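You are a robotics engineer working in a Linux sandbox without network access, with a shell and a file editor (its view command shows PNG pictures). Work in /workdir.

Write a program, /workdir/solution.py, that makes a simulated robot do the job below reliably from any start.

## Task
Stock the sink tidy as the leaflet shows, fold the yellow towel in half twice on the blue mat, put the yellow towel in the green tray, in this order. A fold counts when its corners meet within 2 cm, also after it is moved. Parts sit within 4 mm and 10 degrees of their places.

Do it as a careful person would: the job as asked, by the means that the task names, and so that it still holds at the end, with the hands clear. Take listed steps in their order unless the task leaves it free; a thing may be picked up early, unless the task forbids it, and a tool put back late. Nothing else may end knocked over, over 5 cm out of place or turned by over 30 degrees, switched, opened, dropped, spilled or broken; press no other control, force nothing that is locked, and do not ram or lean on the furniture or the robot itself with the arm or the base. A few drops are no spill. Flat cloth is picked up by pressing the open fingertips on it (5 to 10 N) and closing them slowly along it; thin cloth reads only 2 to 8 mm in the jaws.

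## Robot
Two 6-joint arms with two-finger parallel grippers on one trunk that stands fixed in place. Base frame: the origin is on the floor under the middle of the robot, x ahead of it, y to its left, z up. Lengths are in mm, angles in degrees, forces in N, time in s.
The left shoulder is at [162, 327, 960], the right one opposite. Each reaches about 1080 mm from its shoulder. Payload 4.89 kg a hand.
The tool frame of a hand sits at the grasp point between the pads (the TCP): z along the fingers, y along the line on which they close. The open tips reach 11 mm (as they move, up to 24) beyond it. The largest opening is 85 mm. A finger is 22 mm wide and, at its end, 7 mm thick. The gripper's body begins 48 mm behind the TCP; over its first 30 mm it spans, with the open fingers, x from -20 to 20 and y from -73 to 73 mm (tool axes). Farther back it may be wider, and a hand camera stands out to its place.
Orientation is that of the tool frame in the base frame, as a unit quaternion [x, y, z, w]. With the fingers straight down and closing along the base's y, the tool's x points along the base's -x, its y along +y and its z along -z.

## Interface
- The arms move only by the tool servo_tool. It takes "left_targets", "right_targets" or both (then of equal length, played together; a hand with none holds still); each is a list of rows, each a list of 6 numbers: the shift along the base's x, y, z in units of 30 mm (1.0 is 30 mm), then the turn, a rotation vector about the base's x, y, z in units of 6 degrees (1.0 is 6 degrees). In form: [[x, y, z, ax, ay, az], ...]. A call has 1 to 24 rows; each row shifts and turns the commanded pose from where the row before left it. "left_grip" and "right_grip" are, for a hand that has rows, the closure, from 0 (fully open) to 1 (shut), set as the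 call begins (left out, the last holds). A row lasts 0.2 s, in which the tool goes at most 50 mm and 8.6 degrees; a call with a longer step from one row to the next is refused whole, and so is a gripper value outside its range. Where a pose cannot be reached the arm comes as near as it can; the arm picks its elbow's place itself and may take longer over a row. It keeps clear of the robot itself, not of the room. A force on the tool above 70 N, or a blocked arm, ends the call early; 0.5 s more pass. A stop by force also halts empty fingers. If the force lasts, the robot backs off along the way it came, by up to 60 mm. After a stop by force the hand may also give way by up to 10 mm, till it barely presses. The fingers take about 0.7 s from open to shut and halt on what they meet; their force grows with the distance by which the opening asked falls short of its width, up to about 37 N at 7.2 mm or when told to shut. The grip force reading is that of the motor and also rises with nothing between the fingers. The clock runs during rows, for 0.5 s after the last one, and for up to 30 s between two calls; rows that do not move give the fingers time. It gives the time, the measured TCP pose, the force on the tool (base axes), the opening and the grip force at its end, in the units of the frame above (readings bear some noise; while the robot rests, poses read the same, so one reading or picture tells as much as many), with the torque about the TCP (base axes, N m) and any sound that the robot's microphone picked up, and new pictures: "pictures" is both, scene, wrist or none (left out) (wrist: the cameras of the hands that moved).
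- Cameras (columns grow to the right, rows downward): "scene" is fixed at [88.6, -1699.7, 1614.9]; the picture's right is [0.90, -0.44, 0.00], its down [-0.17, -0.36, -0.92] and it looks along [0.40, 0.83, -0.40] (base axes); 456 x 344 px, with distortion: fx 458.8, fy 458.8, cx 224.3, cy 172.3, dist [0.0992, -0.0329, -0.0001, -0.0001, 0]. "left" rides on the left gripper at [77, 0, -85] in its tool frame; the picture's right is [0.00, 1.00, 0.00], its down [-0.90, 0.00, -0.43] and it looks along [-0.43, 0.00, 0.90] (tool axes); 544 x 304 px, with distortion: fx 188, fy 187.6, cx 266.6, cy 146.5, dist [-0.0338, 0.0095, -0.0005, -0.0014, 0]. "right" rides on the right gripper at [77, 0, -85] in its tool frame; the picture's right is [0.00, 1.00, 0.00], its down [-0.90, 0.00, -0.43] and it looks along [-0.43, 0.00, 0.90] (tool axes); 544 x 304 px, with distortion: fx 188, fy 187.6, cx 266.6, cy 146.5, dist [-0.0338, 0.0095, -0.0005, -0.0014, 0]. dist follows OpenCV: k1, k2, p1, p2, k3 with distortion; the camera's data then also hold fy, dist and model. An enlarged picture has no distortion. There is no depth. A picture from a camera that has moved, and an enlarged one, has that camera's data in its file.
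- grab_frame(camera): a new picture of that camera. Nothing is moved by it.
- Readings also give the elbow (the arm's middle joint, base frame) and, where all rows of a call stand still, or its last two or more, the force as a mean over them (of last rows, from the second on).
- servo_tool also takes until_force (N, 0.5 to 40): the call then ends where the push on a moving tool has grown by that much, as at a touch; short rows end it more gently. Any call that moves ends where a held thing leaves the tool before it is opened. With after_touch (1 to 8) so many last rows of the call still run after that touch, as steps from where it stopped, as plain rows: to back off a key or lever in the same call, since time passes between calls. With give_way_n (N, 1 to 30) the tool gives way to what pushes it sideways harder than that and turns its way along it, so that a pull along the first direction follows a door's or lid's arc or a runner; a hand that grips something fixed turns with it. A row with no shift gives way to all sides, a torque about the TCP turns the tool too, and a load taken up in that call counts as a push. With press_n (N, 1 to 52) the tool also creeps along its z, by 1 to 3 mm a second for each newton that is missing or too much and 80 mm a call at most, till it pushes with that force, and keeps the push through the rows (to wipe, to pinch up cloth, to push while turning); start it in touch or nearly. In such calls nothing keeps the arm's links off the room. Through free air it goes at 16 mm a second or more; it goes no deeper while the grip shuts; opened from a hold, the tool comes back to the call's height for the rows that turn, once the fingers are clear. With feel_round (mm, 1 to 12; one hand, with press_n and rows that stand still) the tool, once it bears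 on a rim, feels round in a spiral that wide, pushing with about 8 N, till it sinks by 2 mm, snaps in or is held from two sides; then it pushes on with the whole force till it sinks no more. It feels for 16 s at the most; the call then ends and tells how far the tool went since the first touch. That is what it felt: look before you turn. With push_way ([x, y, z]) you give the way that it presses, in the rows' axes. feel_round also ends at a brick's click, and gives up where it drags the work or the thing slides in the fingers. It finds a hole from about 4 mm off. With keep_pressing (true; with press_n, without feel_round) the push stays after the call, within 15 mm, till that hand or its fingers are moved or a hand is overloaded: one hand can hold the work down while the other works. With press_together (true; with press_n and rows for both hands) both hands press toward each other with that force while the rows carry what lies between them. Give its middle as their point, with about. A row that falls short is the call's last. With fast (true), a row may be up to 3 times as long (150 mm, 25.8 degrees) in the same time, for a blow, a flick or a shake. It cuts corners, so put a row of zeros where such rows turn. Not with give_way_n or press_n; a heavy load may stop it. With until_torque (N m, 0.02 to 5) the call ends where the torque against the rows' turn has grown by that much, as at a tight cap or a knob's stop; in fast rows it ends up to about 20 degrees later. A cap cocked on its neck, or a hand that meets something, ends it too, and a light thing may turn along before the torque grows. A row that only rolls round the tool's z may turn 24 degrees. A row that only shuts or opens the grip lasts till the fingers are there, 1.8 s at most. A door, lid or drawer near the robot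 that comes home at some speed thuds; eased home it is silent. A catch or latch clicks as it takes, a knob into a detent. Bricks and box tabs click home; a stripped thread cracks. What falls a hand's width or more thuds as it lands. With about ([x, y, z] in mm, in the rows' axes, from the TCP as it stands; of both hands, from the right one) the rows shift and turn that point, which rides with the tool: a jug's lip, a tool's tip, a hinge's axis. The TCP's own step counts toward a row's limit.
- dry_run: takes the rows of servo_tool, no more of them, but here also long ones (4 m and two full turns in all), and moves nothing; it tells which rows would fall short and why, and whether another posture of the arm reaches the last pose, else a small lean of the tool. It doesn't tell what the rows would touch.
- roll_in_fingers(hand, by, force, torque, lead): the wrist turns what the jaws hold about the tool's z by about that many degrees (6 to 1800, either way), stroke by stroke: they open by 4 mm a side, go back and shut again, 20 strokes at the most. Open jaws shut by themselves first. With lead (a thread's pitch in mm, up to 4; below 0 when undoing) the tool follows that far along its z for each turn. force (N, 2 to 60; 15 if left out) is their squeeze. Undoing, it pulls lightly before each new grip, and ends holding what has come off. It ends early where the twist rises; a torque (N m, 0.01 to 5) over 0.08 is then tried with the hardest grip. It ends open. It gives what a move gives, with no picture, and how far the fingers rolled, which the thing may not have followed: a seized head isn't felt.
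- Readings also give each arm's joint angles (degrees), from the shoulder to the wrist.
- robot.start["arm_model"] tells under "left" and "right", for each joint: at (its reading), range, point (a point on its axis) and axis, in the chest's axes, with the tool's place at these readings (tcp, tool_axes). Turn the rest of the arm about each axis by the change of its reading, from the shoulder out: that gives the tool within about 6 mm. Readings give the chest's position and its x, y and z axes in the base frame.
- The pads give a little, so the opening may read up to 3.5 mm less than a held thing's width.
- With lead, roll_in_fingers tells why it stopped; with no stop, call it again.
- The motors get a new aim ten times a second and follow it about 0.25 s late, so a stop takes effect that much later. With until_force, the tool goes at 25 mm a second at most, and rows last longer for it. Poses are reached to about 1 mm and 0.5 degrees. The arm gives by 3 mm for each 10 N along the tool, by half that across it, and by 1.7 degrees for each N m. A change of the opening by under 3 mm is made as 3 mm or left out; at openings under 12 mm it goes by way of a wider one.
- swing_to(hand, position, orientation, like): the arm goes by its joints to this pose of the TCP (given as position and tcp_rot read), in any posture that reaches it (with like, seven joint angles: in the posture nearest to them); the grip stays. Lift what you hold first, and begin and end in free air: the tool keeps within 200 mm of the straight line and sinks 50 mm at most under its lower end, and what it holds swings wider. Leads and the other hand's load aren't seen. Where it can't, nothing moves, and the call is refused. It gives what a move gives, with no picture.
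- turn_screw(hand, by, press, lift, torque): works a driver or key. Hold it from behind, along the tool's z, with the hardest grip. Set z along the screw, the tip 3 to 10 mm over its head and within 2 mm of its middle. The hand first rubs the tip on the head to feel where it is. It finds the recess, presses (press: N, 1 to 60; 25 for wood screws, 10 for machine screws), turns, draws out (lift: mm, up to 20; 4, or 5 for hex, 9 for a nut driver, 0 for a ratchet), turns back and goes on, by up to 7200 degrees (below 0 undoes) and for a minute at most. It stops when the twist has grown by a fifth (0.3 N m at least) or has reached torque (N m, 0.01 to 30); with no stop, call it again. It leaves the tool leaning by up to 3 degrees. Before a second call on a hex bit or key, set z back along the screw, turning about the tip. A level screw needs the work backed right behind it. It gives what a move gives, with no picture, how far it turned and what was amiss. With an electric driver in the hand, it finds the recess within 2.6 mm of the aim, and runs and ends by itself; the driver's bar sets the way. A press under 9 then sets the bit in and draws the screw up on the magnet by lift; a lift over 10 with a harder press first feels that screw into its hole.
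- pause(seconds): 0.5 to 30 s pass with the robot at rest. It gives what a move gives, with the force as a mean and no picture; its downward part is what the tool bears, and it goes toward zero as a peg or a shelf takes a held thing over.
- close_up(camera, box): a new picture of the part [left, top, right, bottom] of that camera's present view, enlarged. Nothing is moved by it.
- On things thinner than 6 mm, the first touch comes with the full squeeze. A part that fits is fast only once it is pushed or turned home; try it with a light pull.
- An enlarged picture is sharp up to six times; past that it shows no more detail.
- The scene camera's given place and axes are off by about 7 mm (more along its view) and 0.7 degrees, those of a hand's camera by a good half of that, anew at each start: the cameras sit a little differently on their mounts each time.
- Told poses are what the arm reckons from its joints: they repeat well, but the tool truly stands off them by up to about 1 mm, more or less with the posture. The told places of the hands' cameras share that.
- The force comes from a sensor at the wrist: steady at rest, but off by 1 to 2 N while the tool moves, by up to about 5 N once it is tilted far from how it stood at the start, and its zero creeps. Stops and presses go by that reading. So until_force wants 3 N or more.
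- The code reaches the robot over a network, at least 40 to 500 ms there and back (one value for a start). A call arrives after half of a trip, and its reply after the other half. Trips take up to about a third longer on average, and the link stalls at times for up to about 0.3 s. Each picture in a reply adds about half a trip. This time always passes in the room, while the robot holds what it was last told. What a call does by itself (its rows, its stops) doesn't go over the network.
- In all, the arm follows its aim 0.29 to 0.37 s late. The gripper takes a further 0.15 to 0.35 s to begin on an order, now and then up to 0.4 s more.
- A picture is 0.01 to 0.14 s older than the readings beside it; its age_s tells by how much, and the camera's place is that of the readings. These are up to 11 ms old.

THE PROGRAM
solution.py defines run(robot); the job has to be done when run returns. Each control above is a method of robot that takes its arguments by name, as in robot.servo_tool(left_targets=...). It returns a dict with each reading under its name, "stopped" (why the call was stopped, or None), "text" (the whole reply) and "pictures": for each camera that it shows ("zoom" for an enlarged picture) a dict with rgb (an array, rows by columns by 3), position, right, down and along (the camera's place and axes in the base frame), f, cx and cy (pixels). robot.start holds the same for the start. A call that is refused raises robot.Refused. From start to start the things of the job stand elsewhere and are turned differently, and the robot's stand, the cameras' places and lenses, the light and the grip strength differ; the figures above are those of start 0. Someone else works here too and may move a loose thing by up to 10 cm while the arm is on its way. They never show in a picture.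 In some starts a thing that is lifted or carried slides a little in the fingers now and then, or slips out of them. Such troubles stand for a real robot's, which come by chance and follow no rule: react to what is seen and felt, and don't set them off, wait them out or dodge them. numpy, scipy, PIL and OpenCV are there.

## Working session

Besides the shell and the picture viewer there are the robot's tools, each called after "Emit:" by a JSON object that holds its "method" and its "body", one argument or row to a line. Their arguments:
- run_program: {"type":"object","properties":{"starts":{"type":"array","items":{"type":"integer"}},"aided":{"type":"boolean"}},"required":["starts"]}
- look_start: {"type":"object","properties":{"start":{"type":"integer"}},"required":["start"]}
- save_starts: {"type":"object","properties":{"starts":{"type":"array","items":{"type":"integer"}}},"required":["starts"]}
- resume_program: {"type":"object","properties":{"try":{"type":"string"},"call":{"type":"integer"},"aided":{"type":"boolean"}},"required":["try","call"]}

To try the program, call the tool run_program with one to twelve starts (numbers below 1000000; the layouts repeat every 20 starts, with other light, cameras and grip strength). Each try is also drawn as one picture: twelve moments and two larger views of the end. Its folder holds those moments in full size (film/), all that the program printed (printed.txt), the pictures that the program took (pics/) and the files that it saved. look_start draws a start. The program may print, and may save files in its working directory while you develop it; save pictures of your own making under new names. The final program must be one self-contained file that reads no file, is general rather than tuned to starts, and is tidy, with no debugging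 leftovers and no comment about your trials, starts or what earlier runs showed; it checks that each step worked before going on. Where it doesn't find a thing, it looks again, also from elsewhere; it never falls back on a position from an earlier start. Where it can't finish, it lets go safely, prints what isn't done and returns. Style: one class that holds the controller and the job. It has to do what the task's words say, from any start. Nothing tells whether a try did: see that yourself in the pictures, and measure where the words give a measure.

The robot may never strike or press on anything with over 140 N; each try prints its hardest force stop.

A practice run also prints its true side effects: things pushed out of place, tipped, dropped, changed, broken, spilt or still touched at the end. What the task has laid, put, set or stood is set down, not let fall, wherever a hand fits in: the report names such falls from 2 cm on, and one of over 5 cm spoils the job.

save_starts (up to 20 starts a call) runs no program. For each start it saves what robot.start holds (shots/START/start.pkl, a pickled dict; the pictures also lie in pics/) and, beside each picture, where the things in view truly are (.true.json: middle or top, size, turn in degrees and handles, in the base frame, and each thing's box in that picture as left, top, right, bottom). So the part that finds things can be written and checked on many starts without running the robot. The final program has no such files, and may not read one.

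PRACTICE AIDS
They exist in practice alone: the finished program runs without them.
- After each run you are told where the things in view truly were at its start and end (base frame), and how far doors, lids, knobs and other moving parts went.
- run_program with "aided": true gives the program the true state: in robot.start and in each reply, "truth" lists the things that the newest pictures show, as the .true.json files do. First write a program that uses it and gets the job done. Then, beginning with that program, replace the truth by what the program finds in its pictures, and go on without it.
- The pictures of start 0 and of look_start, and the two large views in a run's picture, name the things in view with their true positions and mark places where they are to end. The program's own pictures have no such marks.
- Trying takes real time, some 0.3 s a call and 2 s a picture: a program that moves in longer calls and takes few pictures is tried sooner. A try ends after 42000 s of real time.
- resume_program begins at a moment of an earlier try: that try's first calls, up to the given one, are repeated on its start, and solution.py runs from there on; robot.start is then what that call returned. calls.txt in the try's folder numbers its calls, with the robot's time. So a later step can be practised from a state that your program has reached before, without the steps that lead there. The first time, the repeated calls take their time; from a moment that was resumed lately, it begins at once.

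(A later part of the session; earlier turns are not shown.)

Emit:
{"method": "run_program", "body": {
  "starts": [17]
}}

```text
start 17: the program ran to its end; ended at 1 s after 6 calls; force stops 0; side effects: none; picture: runs/002_start17/film.png
truly, at the start (base frame, mm): white sink tidy middle [820.0, 161.0, 762.0], turned -84.0 degrees; small dish soap bottle middle [937.0, 265.0, 808.0], turned -84.0 degrees; wooden palm brush middle [860.0, 258.0, 775.0], turned 96.0 degrees; black sink stopper middle [786.0, 251.0, 760.0], turned 96.0 degrees; blue scouring block middle [724.0, 244.0, 765.0], turned -84.0 degrees; pink soap bar middle [669.0, 239.0, 764.0], turned -84.0 degrees; yellow towel middle [837.0, -128.0, 760.0], its own corners [[784.0, -55.0, 743.0], [948.0, -45.0, 742.0], [913.0, -133.0, 767.0], [741.0, -212.0, 741.0]], 25% lying open; linen tray top [872.0, -385.0, 744.0], turned -85.0 degrees; small brown tray middle [814.0, 211.0, 746.0], turned -84.0 degrees; green tray middle [872.0, -385.0, 754.0], turned -85.0 degrees
truly, at the end (base frame, mm): white sink tidy middle [820.0, 161.0, 762.0], turned -84.0 degrees; small dish soap bottle middle [937.0, 265.0, 808.0], turned -84.0 degrees; wooden palm brush middle [860.0, 258.0, 775.0], turned 96.0 degrees; black sink stopper middle [786.0, 251.0, 760.0], turned 96.0 degrees; blue scouring block middle [724.0, 244.0, 765.0], turned -84.0 degrees; pink soap bar middle [669.0, 239.0, 764.0], turned -84.0 degrees; yellow towel middle [837.0, -128.0, 760.0], its own corners [[784.0, -55.0, 743.0], [948.0, -45.0, 742.0], [913.0, -133.0, 767.0], [741.0, -212.0, 741.0]], 25% lying open; linen tray top [872.0, -385.0, 744.0], turned -85.0 degrees; small brown tray middle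 [814.0, 211.0, 746.0], turned -84.0 degrees; green tray middle [872.0, -385.0, 754.0], turned -85.0 degrees
['Refused', 'start']
leaf {'position': array([ 255.5,  730.3, 1232.3]), 'right': array([-0.779, -0.627,  0.   ]), 'down': array([-0.273 ,  0.3392, -0.9002]), 'along': array([ 0.5644, -0.7013, -0.4355]), 'f': 745.7, 'cx': 415.5, 'cy': 168.5, 'age_s': 0.094, 'rgb': (347, 456, 3)} dict_keys(['stopped', 'text', '1.84 times; it has an f, cx and cy of its own', 'pictures']) 1.84 times; it has an f, cx and cy of its own
leaf2 {'position': array([ 255.5,  730.3, 1232.3]), 'right': array([-0.779, -0.627,  0.   ]), 'down': array([-0.273 ,  0.3392, -0.9002]), 'along': array([ 0.5644, -0.7013, -0.4355]), 'f': 1582.1, 'cx': 881.7, 'cy': 85.9, 'age_s': 0.086, 'rgb': (347, 456, 3)} dict_keys(['stopped', 'text', '3.90 times; it has an f, cx and cy of its own', 'pictures']) 3.90 times; it has an f, cx and cy of its own
leaf3 {'position': array([ 255.5,  730.3, 1232.3]), 'right': array([-0.779, -0.627,  0.   ]), 'down': array([-0.273 ,  0.3392, -0.9002]), 'along': array([ 0.5644, -0.7013, -0.4355]), 'f': 1568.1, 'cx': 645.2, 'cy': 86.0, 'age_s': 0.102, 'rgb': (347, 456, 3)} dict_keys(['stopped', 'text', '3.87 times; it has an f, cx and cy of its own', 'pictures']) 3.87 times; it has an f, cx and cy of its own
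tray {'position': array([ 255.5,  730.3, 1232.3]), 'right': array([-0.779, -0.627,  0.   ]), 'down': array([-0.273 ,  0.3392, -0.9002]), 'along': array([ 0.5644, -0.7013, -0.4355]), 'f': 1036.0, 'cx': 339.4, 'cy': 27.4, 'age_s': 0.099, 'rgb': (347, 456, 3)} dict_keys(['stopped', 'text', '2.55 times; it has an f, cx and cy of its own', 'pictures']) 2.55 times; it has an f, cx and cy of its own
towel {'position': array([ 255.5,  730.3, 1232.3]), 'right': array([-0.779, -0.627,  0.   ]), 'down': array([-0.273 ,  0.3392, -0.9002]), 'along': array([ 0.5644, -0.7013, -0.4355]), 'f': 1553.2, 'cx': 16.4, 'cy': 163.0, 'age_s': 0.105, 'rgb': (347, 456, 3)} dict_keys(['stopped', 'text', '3.83 times; it has an f, cx and cy of its own', 'pictures']) 3.83 times; it has an f, cx and cy of its own
towel_r {'position': array([ 517.6, -232.5, 1096.9]), 'right': array([6.e-04, 1.e+00, 1.e-03]), 'down': array([ 0.9034, -0.0011,  0.4289]), 'along': array([ 4.289e-01,  7.000e-04, -9.034e-01]), 'f': 470.3, 'cx': 96.8, 'cy': 221.4, 'age_s': 0.094, 'rgb': (307, 544, 3)} dict_keys(['stopped', 'text', '2.50 times; it has an f, cx and cy of its own', 'pictures']) 2.50 times; it has an f, cx and cy of its own
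```

```bash
cd /workdir; find runs/002_start17 -type f | head -50; cat runs/002_start17/calls.txt
```

```text
runs/002_start17/leaf2.png
runs/002_start17/film/01_0s.png
runs/002_start17/film/06_1s.png
runs/002_start17/film/03_0s.png
runs/002_start17/film/08_1s.png
runs/002_start17/film/11_1s.png
runs/002_start17/film/02_0s.png
runs/002_start17/film/00_0s.png
runs/002_start17/film/04_0s.png
runs/002_start17/film/07_1s.png
runs/002_start17/film/10_1s.png
runs/002_start17/film/05_0s.png
runs/002_start17/film/09_1s.png
runs/002_start17/tray.png
runs/002_start17/calls.txt
runs/002_start17/leaf.png
runs/002_start17/solution.py
runs/002_start17/printed.txt
runs/002_start17/leaf3.png
runs/002_start17/towel.png
runs/002_start17/pics/004_zoom.png
runs/002_start17/pics/000_scene.png
runs/002_start17/pics/003_zoom.json
runs/002_start17/pics/005_zoom.png
runs/002_start17/pics/000_left.json
runs/002_start17/pics/000_left.png
runs/002_start17/pics/002_zoom.json
runs/002_start17/pics/000_scene.json
runs/002_start17/pics/000_right.png
runs/002_start17/pics/001_zoom.png
runs/002_start17/pics/001_zoom.json
runs/002_start17/pics/006_zoom.json
runs/002_start17/pics/006_zoom.png
runs/002_start17/pics/004_zoom.json
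runs/002_start17/pics/003_zoom.png
runs/002_start17/pics/002_zoom.png
runs/002_start17/pics/005_zoom.json
runs/002_start17/pics/000_right.json
runs/002_start17/towel_r.png
runs/002_start17/film.png
1 0.1 s close_up
2 0.2 s close_up
3 0.4 s close_up
4 0.5 s close_up
5 0.6 s close_up
6 0.8 s close_up
```

```bash
cd /workdir; cat > mont.py <<'EOF'
#!/usr/bin/env python3
"""mont.py out cols scale files... : montage"""
import sys,cv2,numpy as np,os
out,cols,sc=sys.argv[1],int(sys.argv[2]),float(sys.argv[3])
ims=[]
for f in sys.argv[4:]:
    im=cv2.imread(f)
    im=cv2.resize(im,None,fx=sc,fy=sc,interpolation=cv2.INTER_CUBIC if sc>1 else cv2.INTER_AREA)
    lab=os.path.basename(f)[:-4]
    parts=f.split('/')
    if len(parts)>1 and parts[0]=='runs': lab=parts[1].replace('_start','s')+' '+lab
    cv2.putText(im,lab,(4,14),0,0.45,(0,0,0),3);cv2.putText(im,lab,(4,14),0,0.45,(0,255,255),1)
    ims.append(im)
H=max(i.shape[0] for i in ims);W=max(i.shape[1] for i in ims)
rows=(len(ims)+cols-1)//cols
M=np.zeros((rows*H,cols*W,3),np.uint8)
for k,i in enumerate(ims):
    M[k//cols*H:k//cols*H+i.shape[0],k%cols*W:k%cols*W+i.shape[1]]=i
cv2.imwrite(out,M)
EOF
chmod +x mont.py; d=runs/002_start17; ./mont.py tmp/m.png 3 1.3 $d/leaf.png $d/leaf2.png $d/leaf3.png $d/tray.png $d/towel.png $d/towel_r.png
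```

```text
(no output)
```

View /workdir/tmp/m.png

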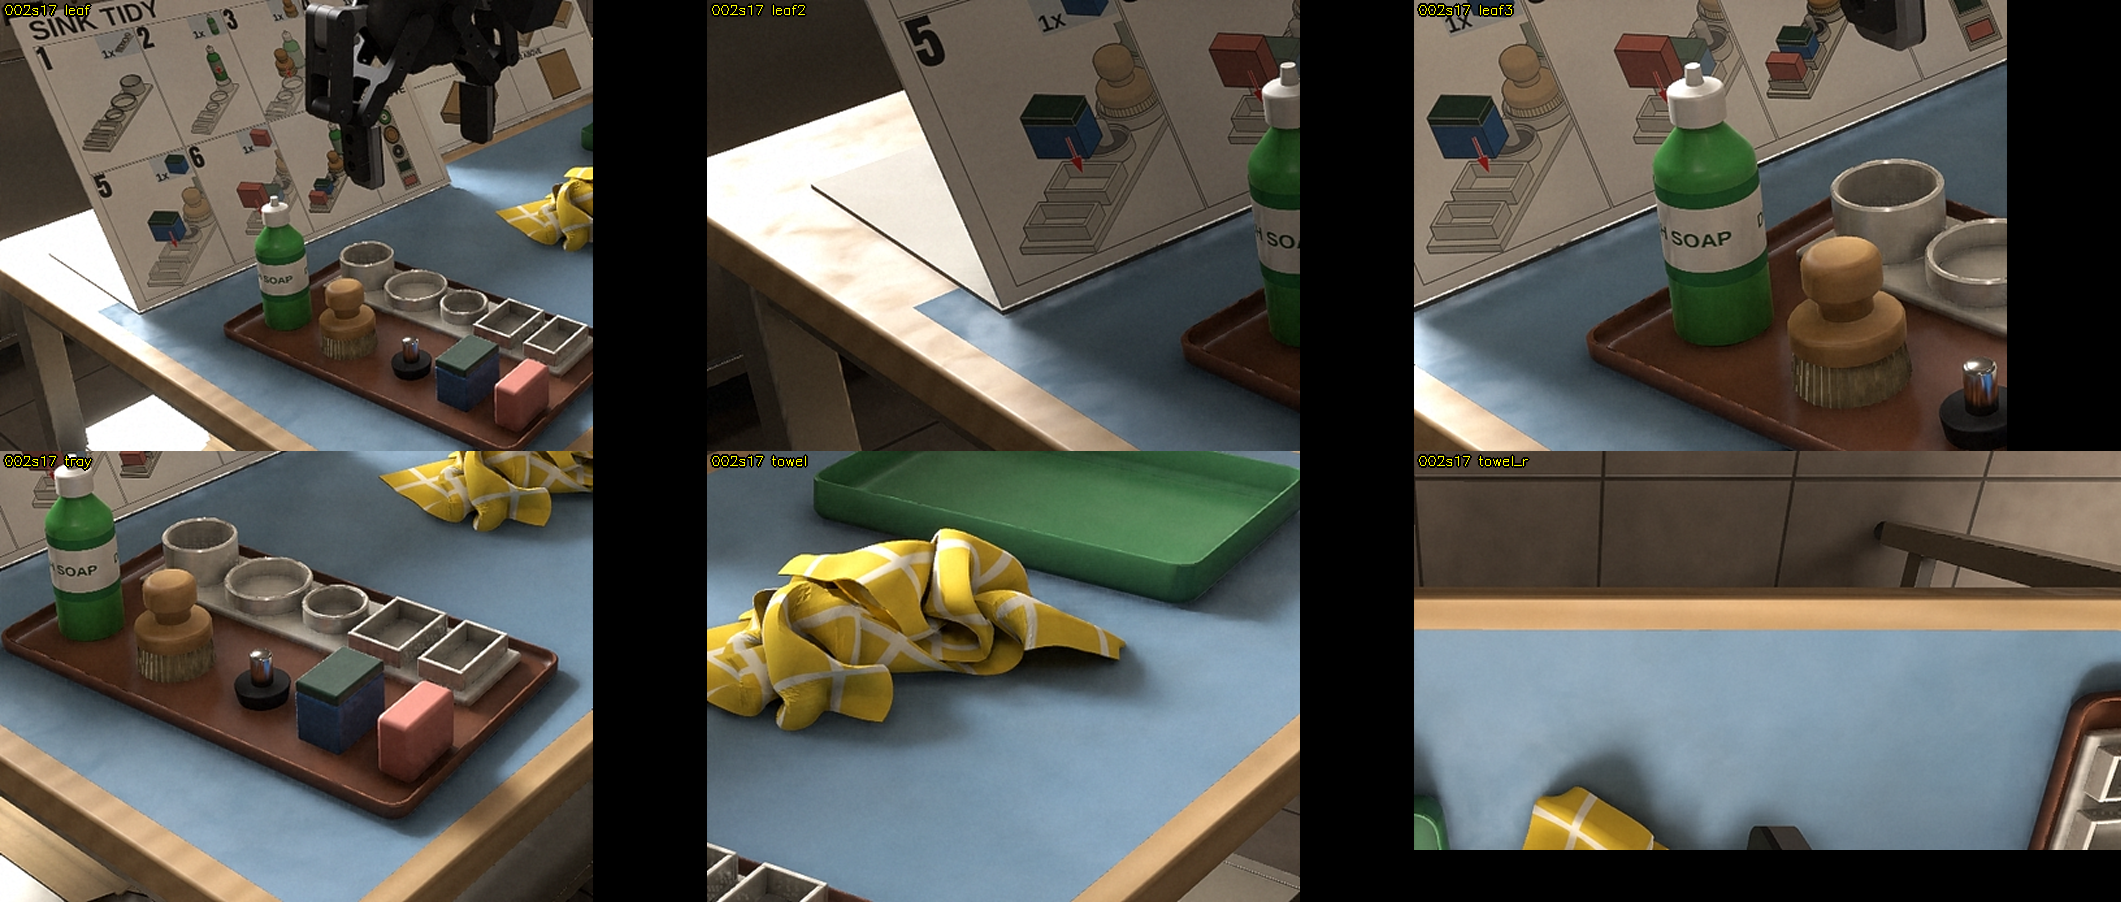

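View /workdir/runs/002_start17/film.png

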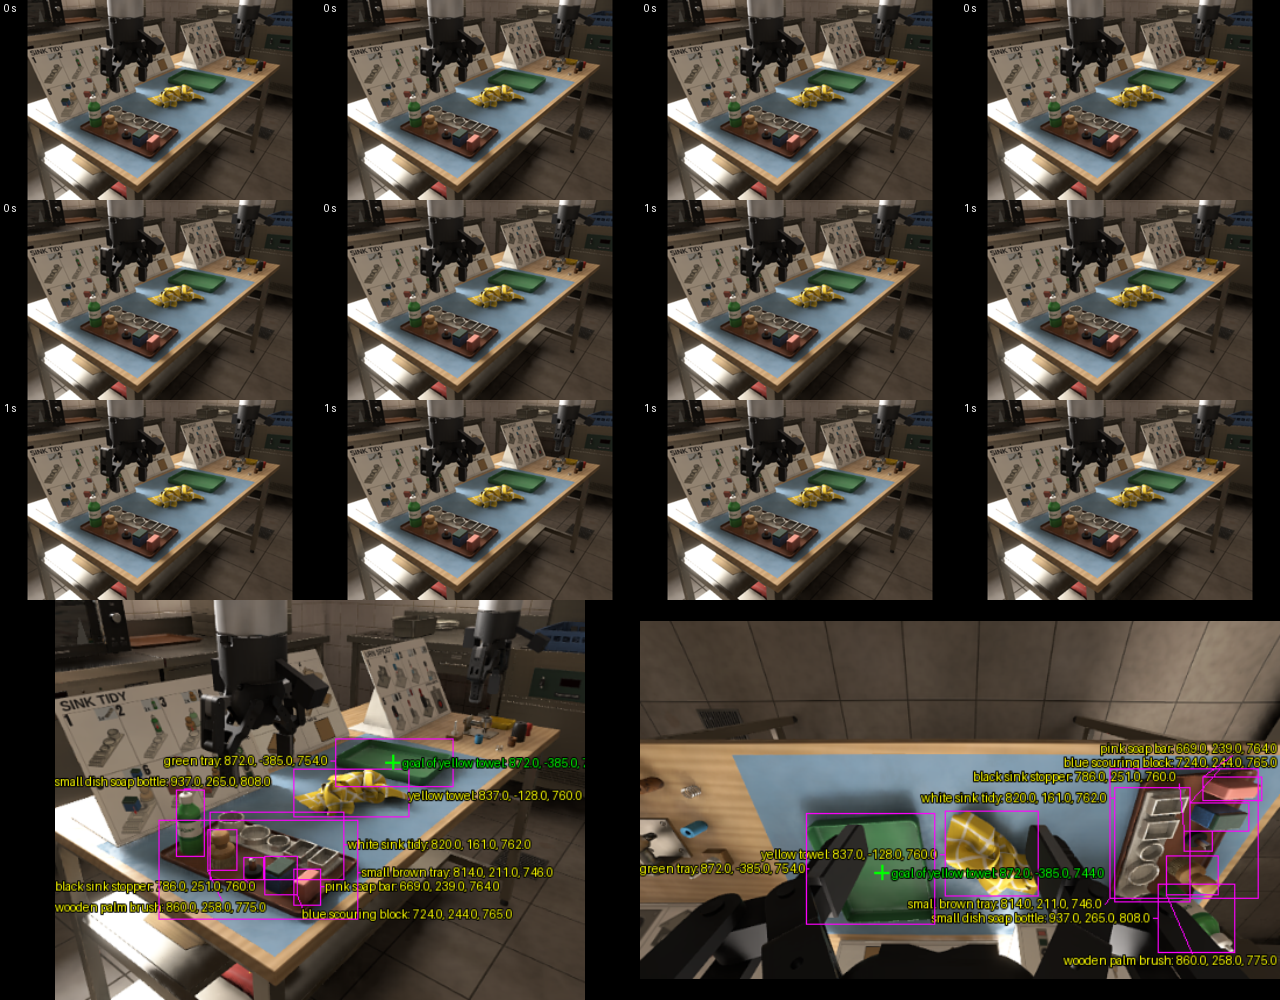

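```bash
cd /workdir; cat > devlib.py <<'EOF'
import numpy as np, cv2, pickle, time
from scipy.spatial.transform import Rotation as Rot
np.set_printoptions(precision=1,suppress=True,linewidth=160)
DOWN=Rot.from_quat([0,1,0,0])
def down(yaw=0,pitch=0,roll=0):
    "yaw about base z; pitch>0 tilts fingers forward (away from camera side); roll about forward axis"
    return Rot.from_euler('z',yaw,degrees=True)*Rot.from_euler('y',-pitch,degrees=True)*Rot.from_euler('x',roll,degrees=True)*DOWN
class Dev:
    def __init__(s,robot):
        s.robot=robot; s.st=dict(robot.start); s.n=0; s.t0=time.time()
    def pose(s,h):
        return np.array(s.st[h+'_position'],float),Rot.from_quat(s.st[h+'_tcp_rot'])
    def upd(s,r):
        s.st.update(r); return r
    def servo(s,**k):
        return s.upd(s.robot.servo_tool(**k))
    def rows(s,way,step=45,turn=8):
        "way: {hand:[(p,R),...]}"
        hs=list(way); cur={h:s.pose(h) for h in hs}; out={h:[] for h in hs}
        for i in range(len(way[hs[0]])):
            d={}
            for h in hs:
                p,R=way[h][i]; p=cur[h][0] if p is None else np.array(p,float); R=cur[h][1] if R is None else R
                d[h]=(p-cur[h][0],(R*cur[h][1].inv()).as_rotvec(degrees=True)); cur[h]=(p,R)
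            n=max(1,int(np.ceil(max(max(np.linalg.norm(a)/step,np.linalg.norm(b)/turn) for a,b in d.values()))))
            for h in hs: out[h]+=[list(map(float,np.r_[d[h][0]/30/n,d[h][1]/6/n]))]*n
        return out
    def path(s,way,step=45,turn=8,grip=None,hold=0,**k):
        rows=s.rows(way,step,turn)
        for h in rows: rows[h]+=[[0]*6]*hold
        n=len(next(iter(rows.values())))
        for i in range(0,n,24):
            a={h+'_targets':rows[h][i:i+24] for h in rows}
            if grip is not None:
                for h in rows: a[h+'_grip']=grip[h] if isinstance(grip,dict) else grip
            r=s.servo(**a,**k)
            if r['stopped']:
                print('  stopped:',r['stopped']); break
        return r
    def go(s,h,p=None,R=None,**k):
        r=s.path({h:[(p,R)]},**k); return r
    def by(s,h,d,**k):
        return s.go(h,s.pose(h)[0]+d,None,**k)
    def grip(s,h,g,n=1,**k):
        return s.servo(**{h+'_targets':[[0]*6]*n,h+'_grip':g},**k)
    def show(s,h,tag=''):
        print(tag,h,'t',s.st['t'],'wall',round(time.time()-s.t0),'p',s.st[h+'_position'],'F',s.st[h+'_ft_force'],'gap',s.st[h+'_finger_gap'],'gf',s.st[h+'_grasp_force'],'J',s.st[h+'_joint angles'])
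    def save(s,name,p,r):
        cv2.imwrite(name+'.png',p['rgb'][:,:,::-1])
        pickle.dump({'pic':p,'state':{k:v for k,v in s.st.items() if k!='pictures'},'truth':r.get('truth')},open(name+'.pkl','wb'))
    def pic(s,cam,name):
        r=s.robot.grab_frame(camera=cam); p=r['pictures'][cam]; s.save(name,p,r); s.last=r; return p
    def zoom(s,cam,box,name):
        r=s.robot.close_up(camera=cam,box=[int(b) for b in box]); p=r['pictures']['zoom']; s.save(name,p,r); s.last=r; return p
    def truth(s,name,r=None):
        r=r or s.last
        t=r['truth']
        if isinstance(t,dict): t=t.get('things',t)
        for x in t:
            if x['name']==name: return x
def proj(p,X):
    X=np.atleast_2d(X)-p['position']; c=np.c_[X@p['right'],X@p['down'],X@p['along']]
    x,y=c[:,0]/c[:,2],c[:,1]/c[:,2]
    if 'dist' in p:
        k1,k2,p1,p2,k3=p['dist']; r2=x*x+y*y; g=1+k1*r2+k2*r2**2+k3*r2**3
        x,y=x*g+2*p1*x*y+p2*(r2+2*x*x),y*g+p1*(r2+2*y*y)+2*p2*x*y
    return np.c_[p['f']*x+p['cx'],p.get('fy',p['f'])*y+p['cy']]
def boxof(p,X,m=0):
    u=proj(p,X); H,W=p['rgb'].shape[:2]
    return [max(0,u[:,0].min()-m),max(0,u[:,1].min()-m),min(W,u[:,0].max()+m),min(H,u[:,1].max()+m)]
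EOF
cat > solution.py <<'EOF'
import sys; sys.path.insert(0,'/workdir')
from devlib import *
def run(robot):
    d=Dev(robot)
    print(robot.start.get('truth'))
    d.show('left')
    d.go('left',[800,230,1060],down(0,45)); d.show('left')
    print(d.st['text'])
    p=d.pic('left','leaf'); d.show('left')
    print(d.last['text'], d.last.keys())
    d.zoom('left',[150,20,390,160],'leafz')
    d.go('left',[740,210,960],down(0,-25)); d.show('left')
    p=d.pic('left','top'); d.show('left')
    d.zoom('left',[150,0,390,135],'topz')
    d.pic('scene','sc'); d.show('left')
EOF
```

```text
(no output)
```

Emit:
{"method": "run_program", "body": {
  "starts": [17],
  "aided": true
}}

```text
start 17: the program ran to its end; ended at 5 s after 7 calls; force stops 0; side effects: none; picture: runs/003_start17/film.png
truly, at the start (base frame, mm): white sink tidy middle [820.0, 161.0, 762.0], turned -84.0 degrees; small dish soap bottle middle [937.0, 265.0, 808.0], turned -84.0 degrees; wooden palm brush middle [860.0, 258.0, 775.0], turned 96.0 degrees; black sink stopper middle [786.0, 251.0, 760.0], turned 96.0 degrees; blue scouring block middle [724.0, 244.0, 765.0], turned -84.0 degrees; pink soap bar middle [669.0, 239.0, 764.0], turned -84.0 degrees; yellow towel middle [837.0, -128.0, 760.0], its own corners [[784.0, -55.0, 743.0], [948.0, -45.0, 742.0], [913.0, -133.0, 767.0], [741.0, -212.0, 741.0]], 25% lying open; linen tray top [872.0, -385.0, 744.0], turned -85.0 degrees; small brown tray middle [814.0, 211.0, 746.0], turned -84.0 degrees; green tray middle [872.0, -385.0, 754.0], turned -85.0 degrees
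truly, at the end (base frame, mm): white sink tidy middle [820.0, 161.0, 762.0], turned -84.0 degrees; small dish soap bottle middle [937.0, 265.0, 808.0], turned -84.0 degrees; wooden palm brush middle [860.0, 258.0, 775.0], turned 96.0 degrees; black sink stopper middle [786.0, 251.0, 760.0], turned 96.0 degrees; blue scouring block middle [724.0, 244.0, 765.0], turned -84.0 degrees; pink soap bar middle [669.0, 239.0, 764.0], turned -84.0 degrees; yellow towel middle [837.0, -128.0, 760.0], its own corners [[784.0, -55.0, 743.0], [948.0, -45.0, 742.0], [913.0, -133.0, 767.0], [741.0, -212.0, 741.0]], 25% lying open; linen tray top [872.0, -385.0, 744.0], turned -85.0 degrees; small brown tray middle [814.0, 211.0, 746.0], turned -84.0 degrees; green tray middle [872.0, -385.0, 754.0], turned -85.0 degrees; sink tidy leaflet middle [1148.0, 135.0, 873.0], turned -92.0 degrees
.0, 765.0], 'size': [48.0, 32.0, 42.0], 'yaw': -84.0, 'tilt': 0, 'foot_top_z': [744.0, 786.0]}, {'name': 'pink soap bar', 'centre': [669.0, 239.0, 764.0], 'size': [48.0, 24.0, 40.0], 'yaw': -84.0, 'tilt': 0, 'foot_top_z': [744.0, 784.0]}, {'name': 'yellow towel', 'centre': [837.0, -128.0, 760.0], 'corners': [[734.0, -228.0, 741.0], [833.0, -240.0, 763.0], [948.0, -45.0, 742.0], [823.0, -18.0, 741.0]], 'top_z': 803.0, 'own_corners': [[784.0, -55.0, 743.0], [948.0, -45.0, 742.0], [913.0, -133.0, 767.0], [741.0, -212.0, 741.0]], 'lies_open': 0.25}, {'name': 'linen tray', 'top': [872.0, -385.0, 744.0], 'size': [199.0, 264.0], 'yaw': -85.0}, {'name': 'small brown tray', 'centre': [814.0, 211.0, 746.0], 'size': [190.0, 330.0, 12.0], 'yaw': -84.0, 'tilt': 0, 'foot_top_z': [740.0, 752.0]}, {'name': 'green tray', 'centre': [872.0, -385.0, 754.0], 'size': [205.0, 270.0, 28.0], 'yaw': -85.0, 'tilt': 0, 'foot_top_z':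 [740.0, 768.0]}]
 left t 0.0 wall 0 p [646.0, 356.1, 1020.7] F [0.0, 0.0, 0.0] gap 85.3 gf 0.2 J [-6.9, 13.4, 0.0, 93.0, 106.4, 90.0, -6.9]
 left t 1.9 wall 6 p [799.8, 229.9, 1059.3] F [2.6, 0.4, 0.1] gap 85.3 gf 0.0 J [5.6, 23.6, 0.0, 95.2, 163.6, 94.1, 4.1]
t: 1.9
left_position: [799.8, 229.9, 1059.3]
left_tcp_rot: [-0.001, 0.924, 0.001, 0.382]
left_ft_force: [2.6, 0.4, 0.1]
left_wrist_torque: [-0.02, 0.21, -0.02]
left_finger_gap: 85.3
left_grasp_force: 0.0
left_joint angles: [5.6, 23.6, 0.0, 95.2, 163.6, 94.1, 4.1]
left_elbow: [228.9, 396.0, 1349.1]
right_position: [594.1, -232.0, 1011.5]
right_tcp_rot: [0.0, 1.0, 0.0, 0.0]
right_ft_force: [0.4, -0.2, 0.3]
right_wrist_torque: [0.02, 0.05, 0.0]
right_finger_gap: 85.3
right_grasp_force: 0.0
right_joint angles: [5.7, 10.6, 0.0, 97.8, 108.4, 90.0, 5.8]
right_elbow: [136.8, -404.8, 1378.1]
left joints allow a turn about the tool's z of: [180.0, -170.0]
chest position: [0.0, 0.0, 960.1]
chest axes: [[1.0, -0.0001, -0.0001], [0.0001, 1.0, 0.0], [0.0001, 0.0, 1.0]]
 left t 1.9 wall 8 p [799.8, 229.9, 1059.3] F [2.6, 0.4, 0.1] gap 85.3 gf 0.0 J [5.6, 23.6, 0.0, 95.2, 163.6, 94.1, 4.1]
taken dict_keys(['stopped', 'text', 'taken', 'truth', 'pictures'])
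 left t 5.0 wall 21 p [740.5, 210.1, 960.5] F [-0.9, -0.4, 0.9] gap 85.3 gf 0.0 J [5.4, 48.2, 0.0, 44.9, 68.2, 87.5, 4.8]
 left t 5.0 wall 23 p [740.5, 210.1, 960.5] F [-0.9, -0.4, 0.9] gap 85.3 gf 0.0 J [5.4, 48.2, 0.0, 44.9, 68.2, 87.5, 4.8]
 left t 5.0 wall 26 p [740.5, 210.1, 960.5] F [-0.9, -0.4, 0.9] gap 85.3 gf 0.0 J [5.4, 48.2, 0.0, 44.9, 68.2, 87.5, 4.8]
```

```bash
cd /workdir; d=runs/003_start17; ./mont.py tmp/m.png 2 1.6 $d/leaf.png $d/leafz.png $d/top.png $d/topz.png
```

```text
(no output)
```

View /workdir/tmp/m.png

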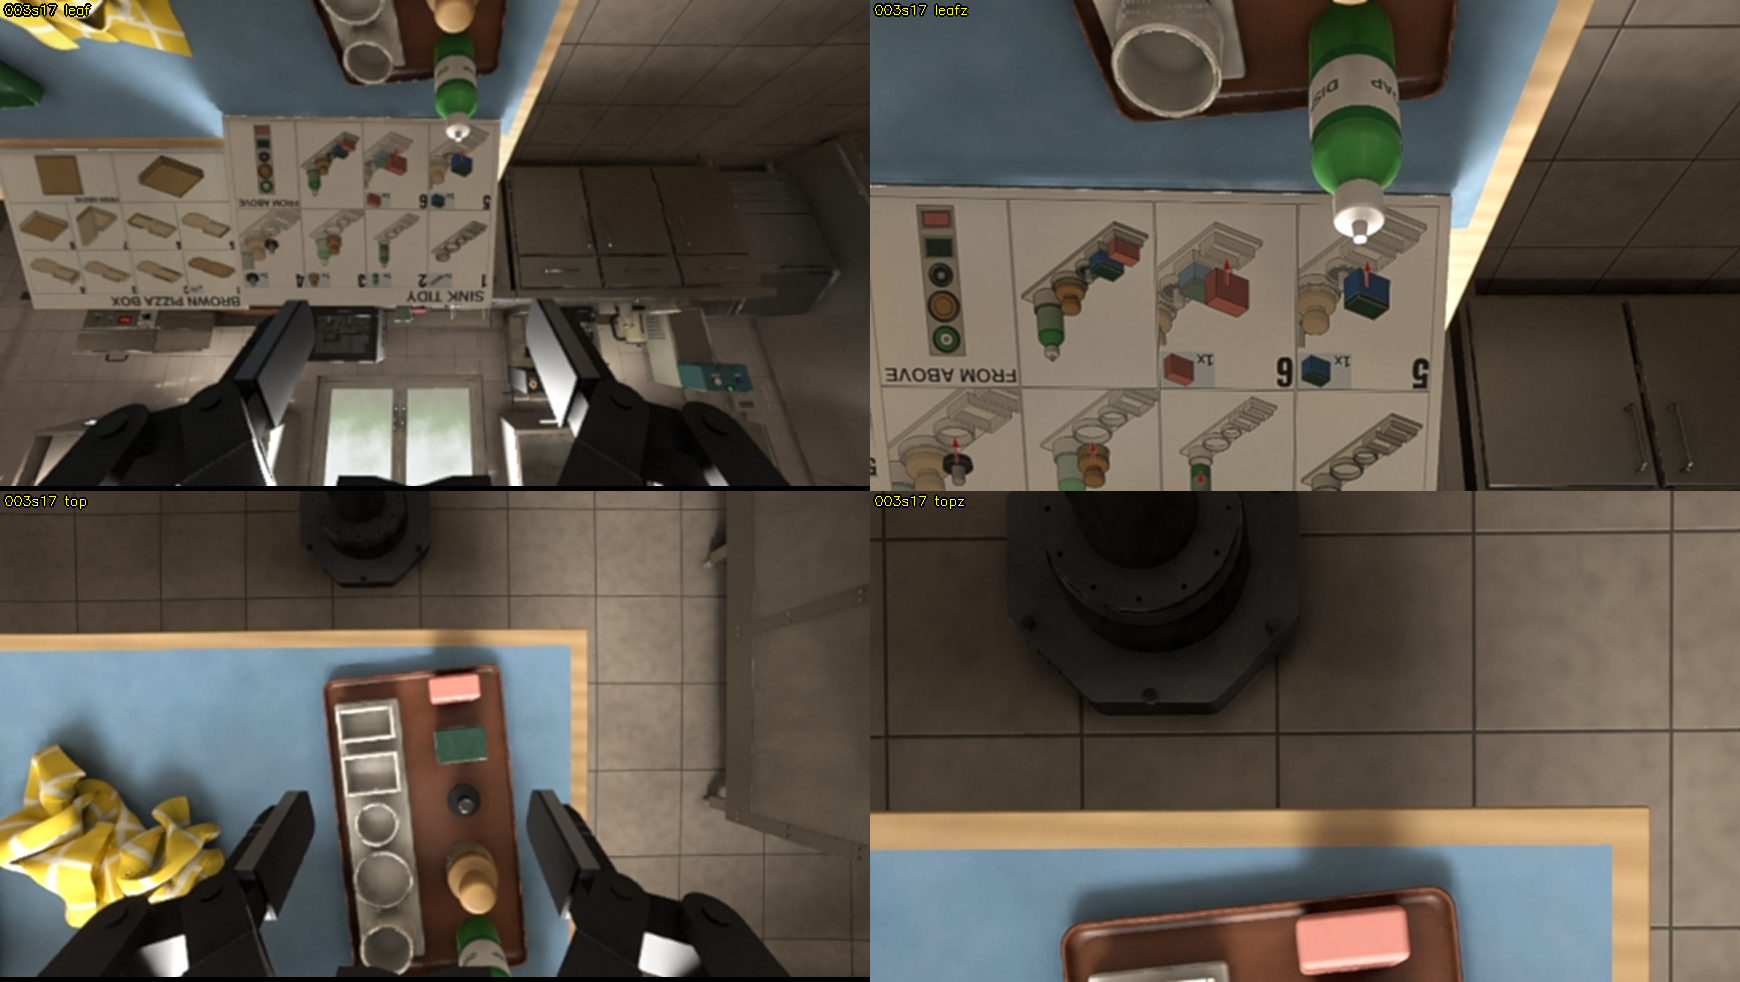

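```bash
cd /workdir; cat > solution.py <<'EOF'
import sys; sys.path.insert(0,'/workdir')
from devlib import *
def run(robot):
    d=Dev(robot)
    d.path({'left':[([500,450,1100],down(0))],'right':[([880,-130,960],down(0,-25))]})
    p=d.pic('right','top'); t=d.truth('yellow towel'); print(t)
    d.zoom('right',boxof(p,np.array(t['corners']),25),'topz')
    c=np.array(t['own_corners'][1])
    g=c+[-18,-12,0]
    d.go('right',[g[0],g[1],790],down(0),grip=0.6); d.show('right')
    d.pic('right','above')
    r=d.go('right',[g[0],g[1],750],None,until_force=4,step=5); d.show('right','touch')
    r=d.grip('right',0.6,3,press_n=7); d.show('right','press'); print(r['text'][-300:])
    d.pic('right','pressed')
    r=d.grip('right',1.0,8,press_n=7); d.show('right','closed')
    d.pic('right','closed')
    d.by('right',[0,0,60],step=20); d.show('right','lift')
    d.pic('right','lift')
    d.go('right',[830,-120,1220],step=30); d.show('right','lift')
    p=d.pic('scene','hang'); print(d.truth('yellow towel'))
    d.pic('right','hang_r')
EOF
```

```text
(no output)
```

Emit:
{"method": "run_program", "body": {
  "starts": [17],
  "aided": true
}}

```text
start 17: the program ran to its end; ended at 15 s after 16 calls; force stops 0; side effects: none; picture: runs/004_start17/film.png
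truly, at the start (base frame, mm): white sink tidy middle [820.0, 161.0, 762.0], turned -84.0 degrees; small dish soap bottle middle [937.0, 265.0, 808.0], turned -84.0 degrees; wooden palm brush middle [860.0, 258.0, 775.0], turned 96.0 degrees; black sink stopper middle [786.0, 251.0, 760.0], turned 96.0 degrees; blue scouring block middle [724.0, 244.0, 765.0], turned -84.0 degrees; pink soap bar middle [669.0, 239.0, 764.0], turned -84.0 degrees; yellow towel middle [837.0, -128.0, 760.0], its own corners [[784.0, -55.0, 743.0], [948.0, -45.0, 742.0], [913.0, -133.0, 767.0], [741.0, -212.0, 741.0]], 25% lying open; linen tray top [872.0, -385.0, 744.0], turned -85.0 degrees; small brown tray middle [814.0, 211.0, 746.0], turned -84.0 degrees; green tray middle [872.0, -385.0, 754.0], turned -85.0 degrees
truly, at the end (base frame, mm): white sink tidy middle [820.0, 161.0, 762.0], turned -84.0 degrees; small dish soap bottle middle [937.0, 265.0, 808.0], turned -84.0 degrees; wooden palm brush middle [860.0, 258.0, 775.0], turned 96.0 degrees; black sink stopper middle [786.0, 251.0, 760.0], turned 96.0 degrees; blue scouring block middle [724.0, 244.0, 765.0], turned -84.0 degrees; pink soap bar middle [669.0, 239.0, 764.0], turned -84.0 degrees; yellow towel middle [837.0, -128.0, 760.0], its own corners [[784.0, -55.0, 743.0], [948.0, -45.0, 742.0], [913.0, -133.0, 767.0], [741.0, -212.0, 741.0]], 25% lying open; blue mat top [860.0, -115.0, 740.0], turned -90.0 degrees; linen tray top [872.0, -385.0, 744.0], turned -85.0 degrees; green tray middle [872.0, -385.0, 754.0], turned -85.0 degrees; small brown tray middle [814.0, 211.0, 746.0], turned -84.0 degrees; sink tidy leaflet middle [1148.0, 135.0, 873.0], turned -92.0 degrees; pizza box leaflet middle [1219.0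, -320.0, 873.0], turned -90.0 degrees
{'name': 'yellow towel', 'centre': [837.0, -128.0, 760.0], 'corners': [[734.0, -228.0, 741.0], [833.0, -240.0, 763.0], [948.0, -45.0, 742.0], [823.0, -18.0, 741.0]], 'top_z': 803.0, 'own_corners': [[784.0, -55.0, 743.0], [948.0, -45.0, 742.0], [913.0, -133.0, 767.0], [741.0, -212.0, 741.0]], 'lies_open': 0.25}
 right t 3.9 wall 18 p [875.0, -101.9, 872.4] F [0.3, 0.4, 0.0] gap 33.9 gf 0.1 J [12.0, 76.3, 0.0, 4.1, 72.0, 88.1, 11.8]
touch right t 7.0 wall 31 p [880.6, -95.9, 850.7] F [0.2, 0.0, 0.5] gap 33.9 gf 0.1 J [12.3, 79.3, 0.0, 1.1, 72.7, 88.0, 12.1]
press right t 8.7 wall 36 p [879.2, -95.8, 841.8] F [0.4, 0.0, 0.1] gap 33.9 gf 0.0 J [12.3, 77.2, 0.0, 6.8, 76.0, 88.0, 12.2]
gap: 33.9
right_grasp_force: 0.0
right_joint angles: [12.3, 77.2, 0.0, 6.8, 76.0, 88.0, 12.2]
right_elbow: [463.1, -325.1, 1054.1]
right joints allow a turn about the tool's z of: [160.0, -180.0]
chest position: [0.0, 0.0, 960.1]
chest axes: [[1.0, 0.0, -0.0001], [0.0, 1.0, 0.0], [0.0001, 0.0, 1.0]]
closed right t 11.6 wall 49 p [877.0, -96.2, 822.1] F [0.6, 0.4, 0.1] gap 0.0 gf 31.7 J [12.3, 74.5, 0.0, 15.2, 81.8, 88.0, 12.2]
lift right t 13.2 wall 58 p [875.9, -96.1, 882.1] F [0.4, -0.1, -0.5] gap 0.0 gf 31.3 J [12.3, 77.1, 0.0, 1.1, 70.8, 88.0, 12.2]
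lift right t 14.4 wall 65 p [872.5, -97.5, 900.7] F [0.2, -0.2, 0.4] gap 0.0 gf 31.3 J [12.3, 75.8, 0.0, 1.1, 69.6, 88.0, 12.2]
{'name': 'yellow towel', 'centre': [837.0, -128.0, 760.0], 'corners': [[734.0, -228.0, 741.0], [833.0, -240.0, 763.0], [948.0, -45.0, 742.0], [823.0, -18.0, 741.0]], 'top_z': 803.0, 'own_corners': [[784.0, -55.0, 743.0], [948.0, -45.0, 742.0], [913.0, -133.0, 767.0], [741.0, -212.0, 741.0]], 'lies_open': 0.25}
```

```bash
cd /workdir; cat > solution.py <<'EOF'
import sys; sys.path.insert(0,'/workdir')
from devlib import *
def run(robot):
    d=Dev(robot)
    d.path({'left':[([500,450,1100],down(0))],'right':[([800,-130,960],down(0,-5))]})
    p=d.pic('right','top'); t=d.truth('yellow towel'); print(t)
    d.zoom('right',boxof(p,np.array(t['corners']),25),'topz')
    c=np.array(t['own_corners'][3])
    g=c+[18,10,0]
    d.go('right',[g[0],g[1],800],down(0),grip=0.6); d.show('right')
    d.pic('right','above')
    r=d.go('right',[g[0],g[1],750],None,until_force=4,step=5); d.show('right','touch')
    r=d.grip('right',0.6,3,press_n=7); d.show('right','press'); print(r['text'][-300:])
    d.pic('right','pressed')
    r=d.grip('right',1.0,8,press_n=7); d.show('right','closed')
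    d.pic('right','closed')
    d.by('right',[0,0,60],step=20); d.show('right','lift')
    d.pic('right','lift')
    d.go('right',[730,-150,1200],down(0,30),step=30); d.show('right','lift')
    p=d.pic('scene','hang'); print(d.truth('yellow towel'))
    d.pic('right','hang_r')
EOF
```

```text
(no output)
```

Emit:
{"method": "run_program", "body": {
  "starts": [17],
  "aided": true
}}

```text
start 17: the program ran to its end; ended at 20 s after 15 calls; force stops 0; side effects: kit towel is still touched; picture: runs/005_start17/film.png
truly, at the start (base frame, mm): white sink tidy middle [820.0, 161.0, 762.0], turned -84.0 degrees; small dish soap bottle middle [937.0, 265.0, 808.0], turned -84.0 degrees; wooden palm brush middle [860.0, 258.0, 775.0], turned 96.0 degrees; black sink stopper middle [786.0, 251.0, 760.0], turned 96.0 degrees; blue scouring block middle [724.0, 244.0, 765.0], turned -84.0 degrees; pink soap bar middle [669.0, 239.0, 764.0], turned -84.0 degrees; yellow towel middle [837.0, -128.0, 760.0], its own corners [[784.0, -55.0, 743.0], [948.0, -45.0, 742.0], [913.0, -133.0, 767.0], [741.0, -212.0, 741.0]], 25% lying open; linen tray top [872.0, -385.0, 744.0], turned -85.0 degrees; small brown tray middle [814.0, 211.0, 746.0], turned -84.0 degrees; green tray middle [872.0, -385.0, 754.0], turned -85.0 degrees
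truly, at the end (base frame, mm): white sink tidy middle [820.0, 161.0, 762.0], turned -84.0 degrees; small dish soap bottle middle [937.0, 265.0, 808.0], turned -84.0 degrees; wooden palm brush middle [860.0, 258.0, 775.0], turned 96.0 degrees; black sink stopper middle [786.0, 251.0, 760.0], turned 96.0 degrees; blue scouring block middle [724.0, 244.0, 765.0], turned -84.0 degrees; pink soap bar middle [669.0, 239.0, 764.0], turned -84.0 degrees; yellow towel middle [776.0, -142.0, 990.0], its own corners [[734.0, -144.0, 825.0], [836.0, -120.0, 767.0], [751.0, -148.0, 984.0], [739.0, -145.0, 1127.0]], 15% lying open; blue mat top [860.0, -115.0, 740.0], turned -90.0 degrees; linen tray top [872.0, -385.0, 744.0], turned -85.0 degrees
{'name': 'yellow towel', 'centre': [837.0, -128.0, 760.0], 'corners': [[734.0, -228.0, 741.0], [833.0, -240.0, 763.0], [948.0, -45.0, 742.0], [823.0, -18.0, 741.0]], 'top_z': 803.0, 'own_corners': [[784.0, -55.0, 743.0], [948.0, -45.0, 742.0], [913.0, -133.0, 767.0], [741.0, -212.0, 741.0]], 'lies_open': 0.25}
 right t 5.8 wall 33 p [758.8, -201.0, 800.1] F [-0.1, 0.1, 0.6] gap 33.9 gf 0.0 J [6.8, 44.3, 0.0, 80.2, 124.5, 89.9, 6.8]
  stopped: stopped in row 10 (right hand): the force on the tool changed by as much as was asked; the commanded pose now lies on the row's line, as far along as the tool got
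touch right t 8.5 wall 67 p [759.9, -201.4, 766.2] F [-0.6, -0.1, 2.5] gap 33.9 gf 0.2 J [6.7, 47.1, 0.0, 80.8, 128.0, 89.8, 6.7]
press right t 9.9 wall 83 p [759.6, -201.7, 765.7] F [-1.0, -0.3, 6.2] gap 34.5 gf 0.3 J [6.7, 47.1, 0.0, 81.0, 128.3, 89.7, 6.6]
ap: 34.5
right_grasp_force: 0.3
right_joint angles: [6.7, 47.1, 0.0, 81.0, 128.3, 89.7, 6.6]
right_elbow: [367.8, -376.8, 1249.1]
right joints allow a turn about the tool's z of: [160.0, -180.0]
chest position: [-0.3, 0.0, 960.1]
chest axes: [[1.0, 0.0, 0.0002], [0.0, 1.0, 0.0], [-0.0002, 0.0, 1.0]]
closed right t 14.2 wall 149 p [759.7, -202.2, 765.8] F [-0.1, -2.2, 8.3] gap 1.7 gf 38.2 J [6.9, 47.2, 0.0, 80.8, 128.1, 90.4, 6.8]
lift right t 15.7 wall 171 p [758.8, -201.9, 822.8] F [0.1, 0.0, -0.3] gap 1.7 gf 38.3 J [6.9, 42.6, 0.0, 79.4, 122.0, 90.2, 6.7]
lift right t 19.2 wall 213 p [730.3, -149.7, 1199.5] F [0.1, -1.1, 0.0] gap 1.7 gf 37.9 J [13.3, 16.1, 0.0, 75.2, 120.6, 96.1, 11.5]
{'name': 'yellow towel', 'centre': [770.0, -133.0, 991.0], 'corners': [[692.0, -94.0, 836.0], [803.0, -244.0, 985.0], [839.0, -209.0, 946.0], [750.0, -16.0, 831.0]], 'top_z': 1194.0, 'own_corners': [[740.0, -139.0, 826.0], [803.0, -84.0, 768.0], [732.0, -161.0, 983.0], [738.0, -146.0, 1127.0]], 'lies_open': 0.16}
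```

```bash
cd /workdir; d=runs/005_start17; ./mont.py tmp/m.png 3 1.15 $d/top.png $d/topz.png $d/above.png $d/pressed.png $d/closed.png $d/lift.png $d/hang.png $d/hang_r.png
```

```text
(no output)
```

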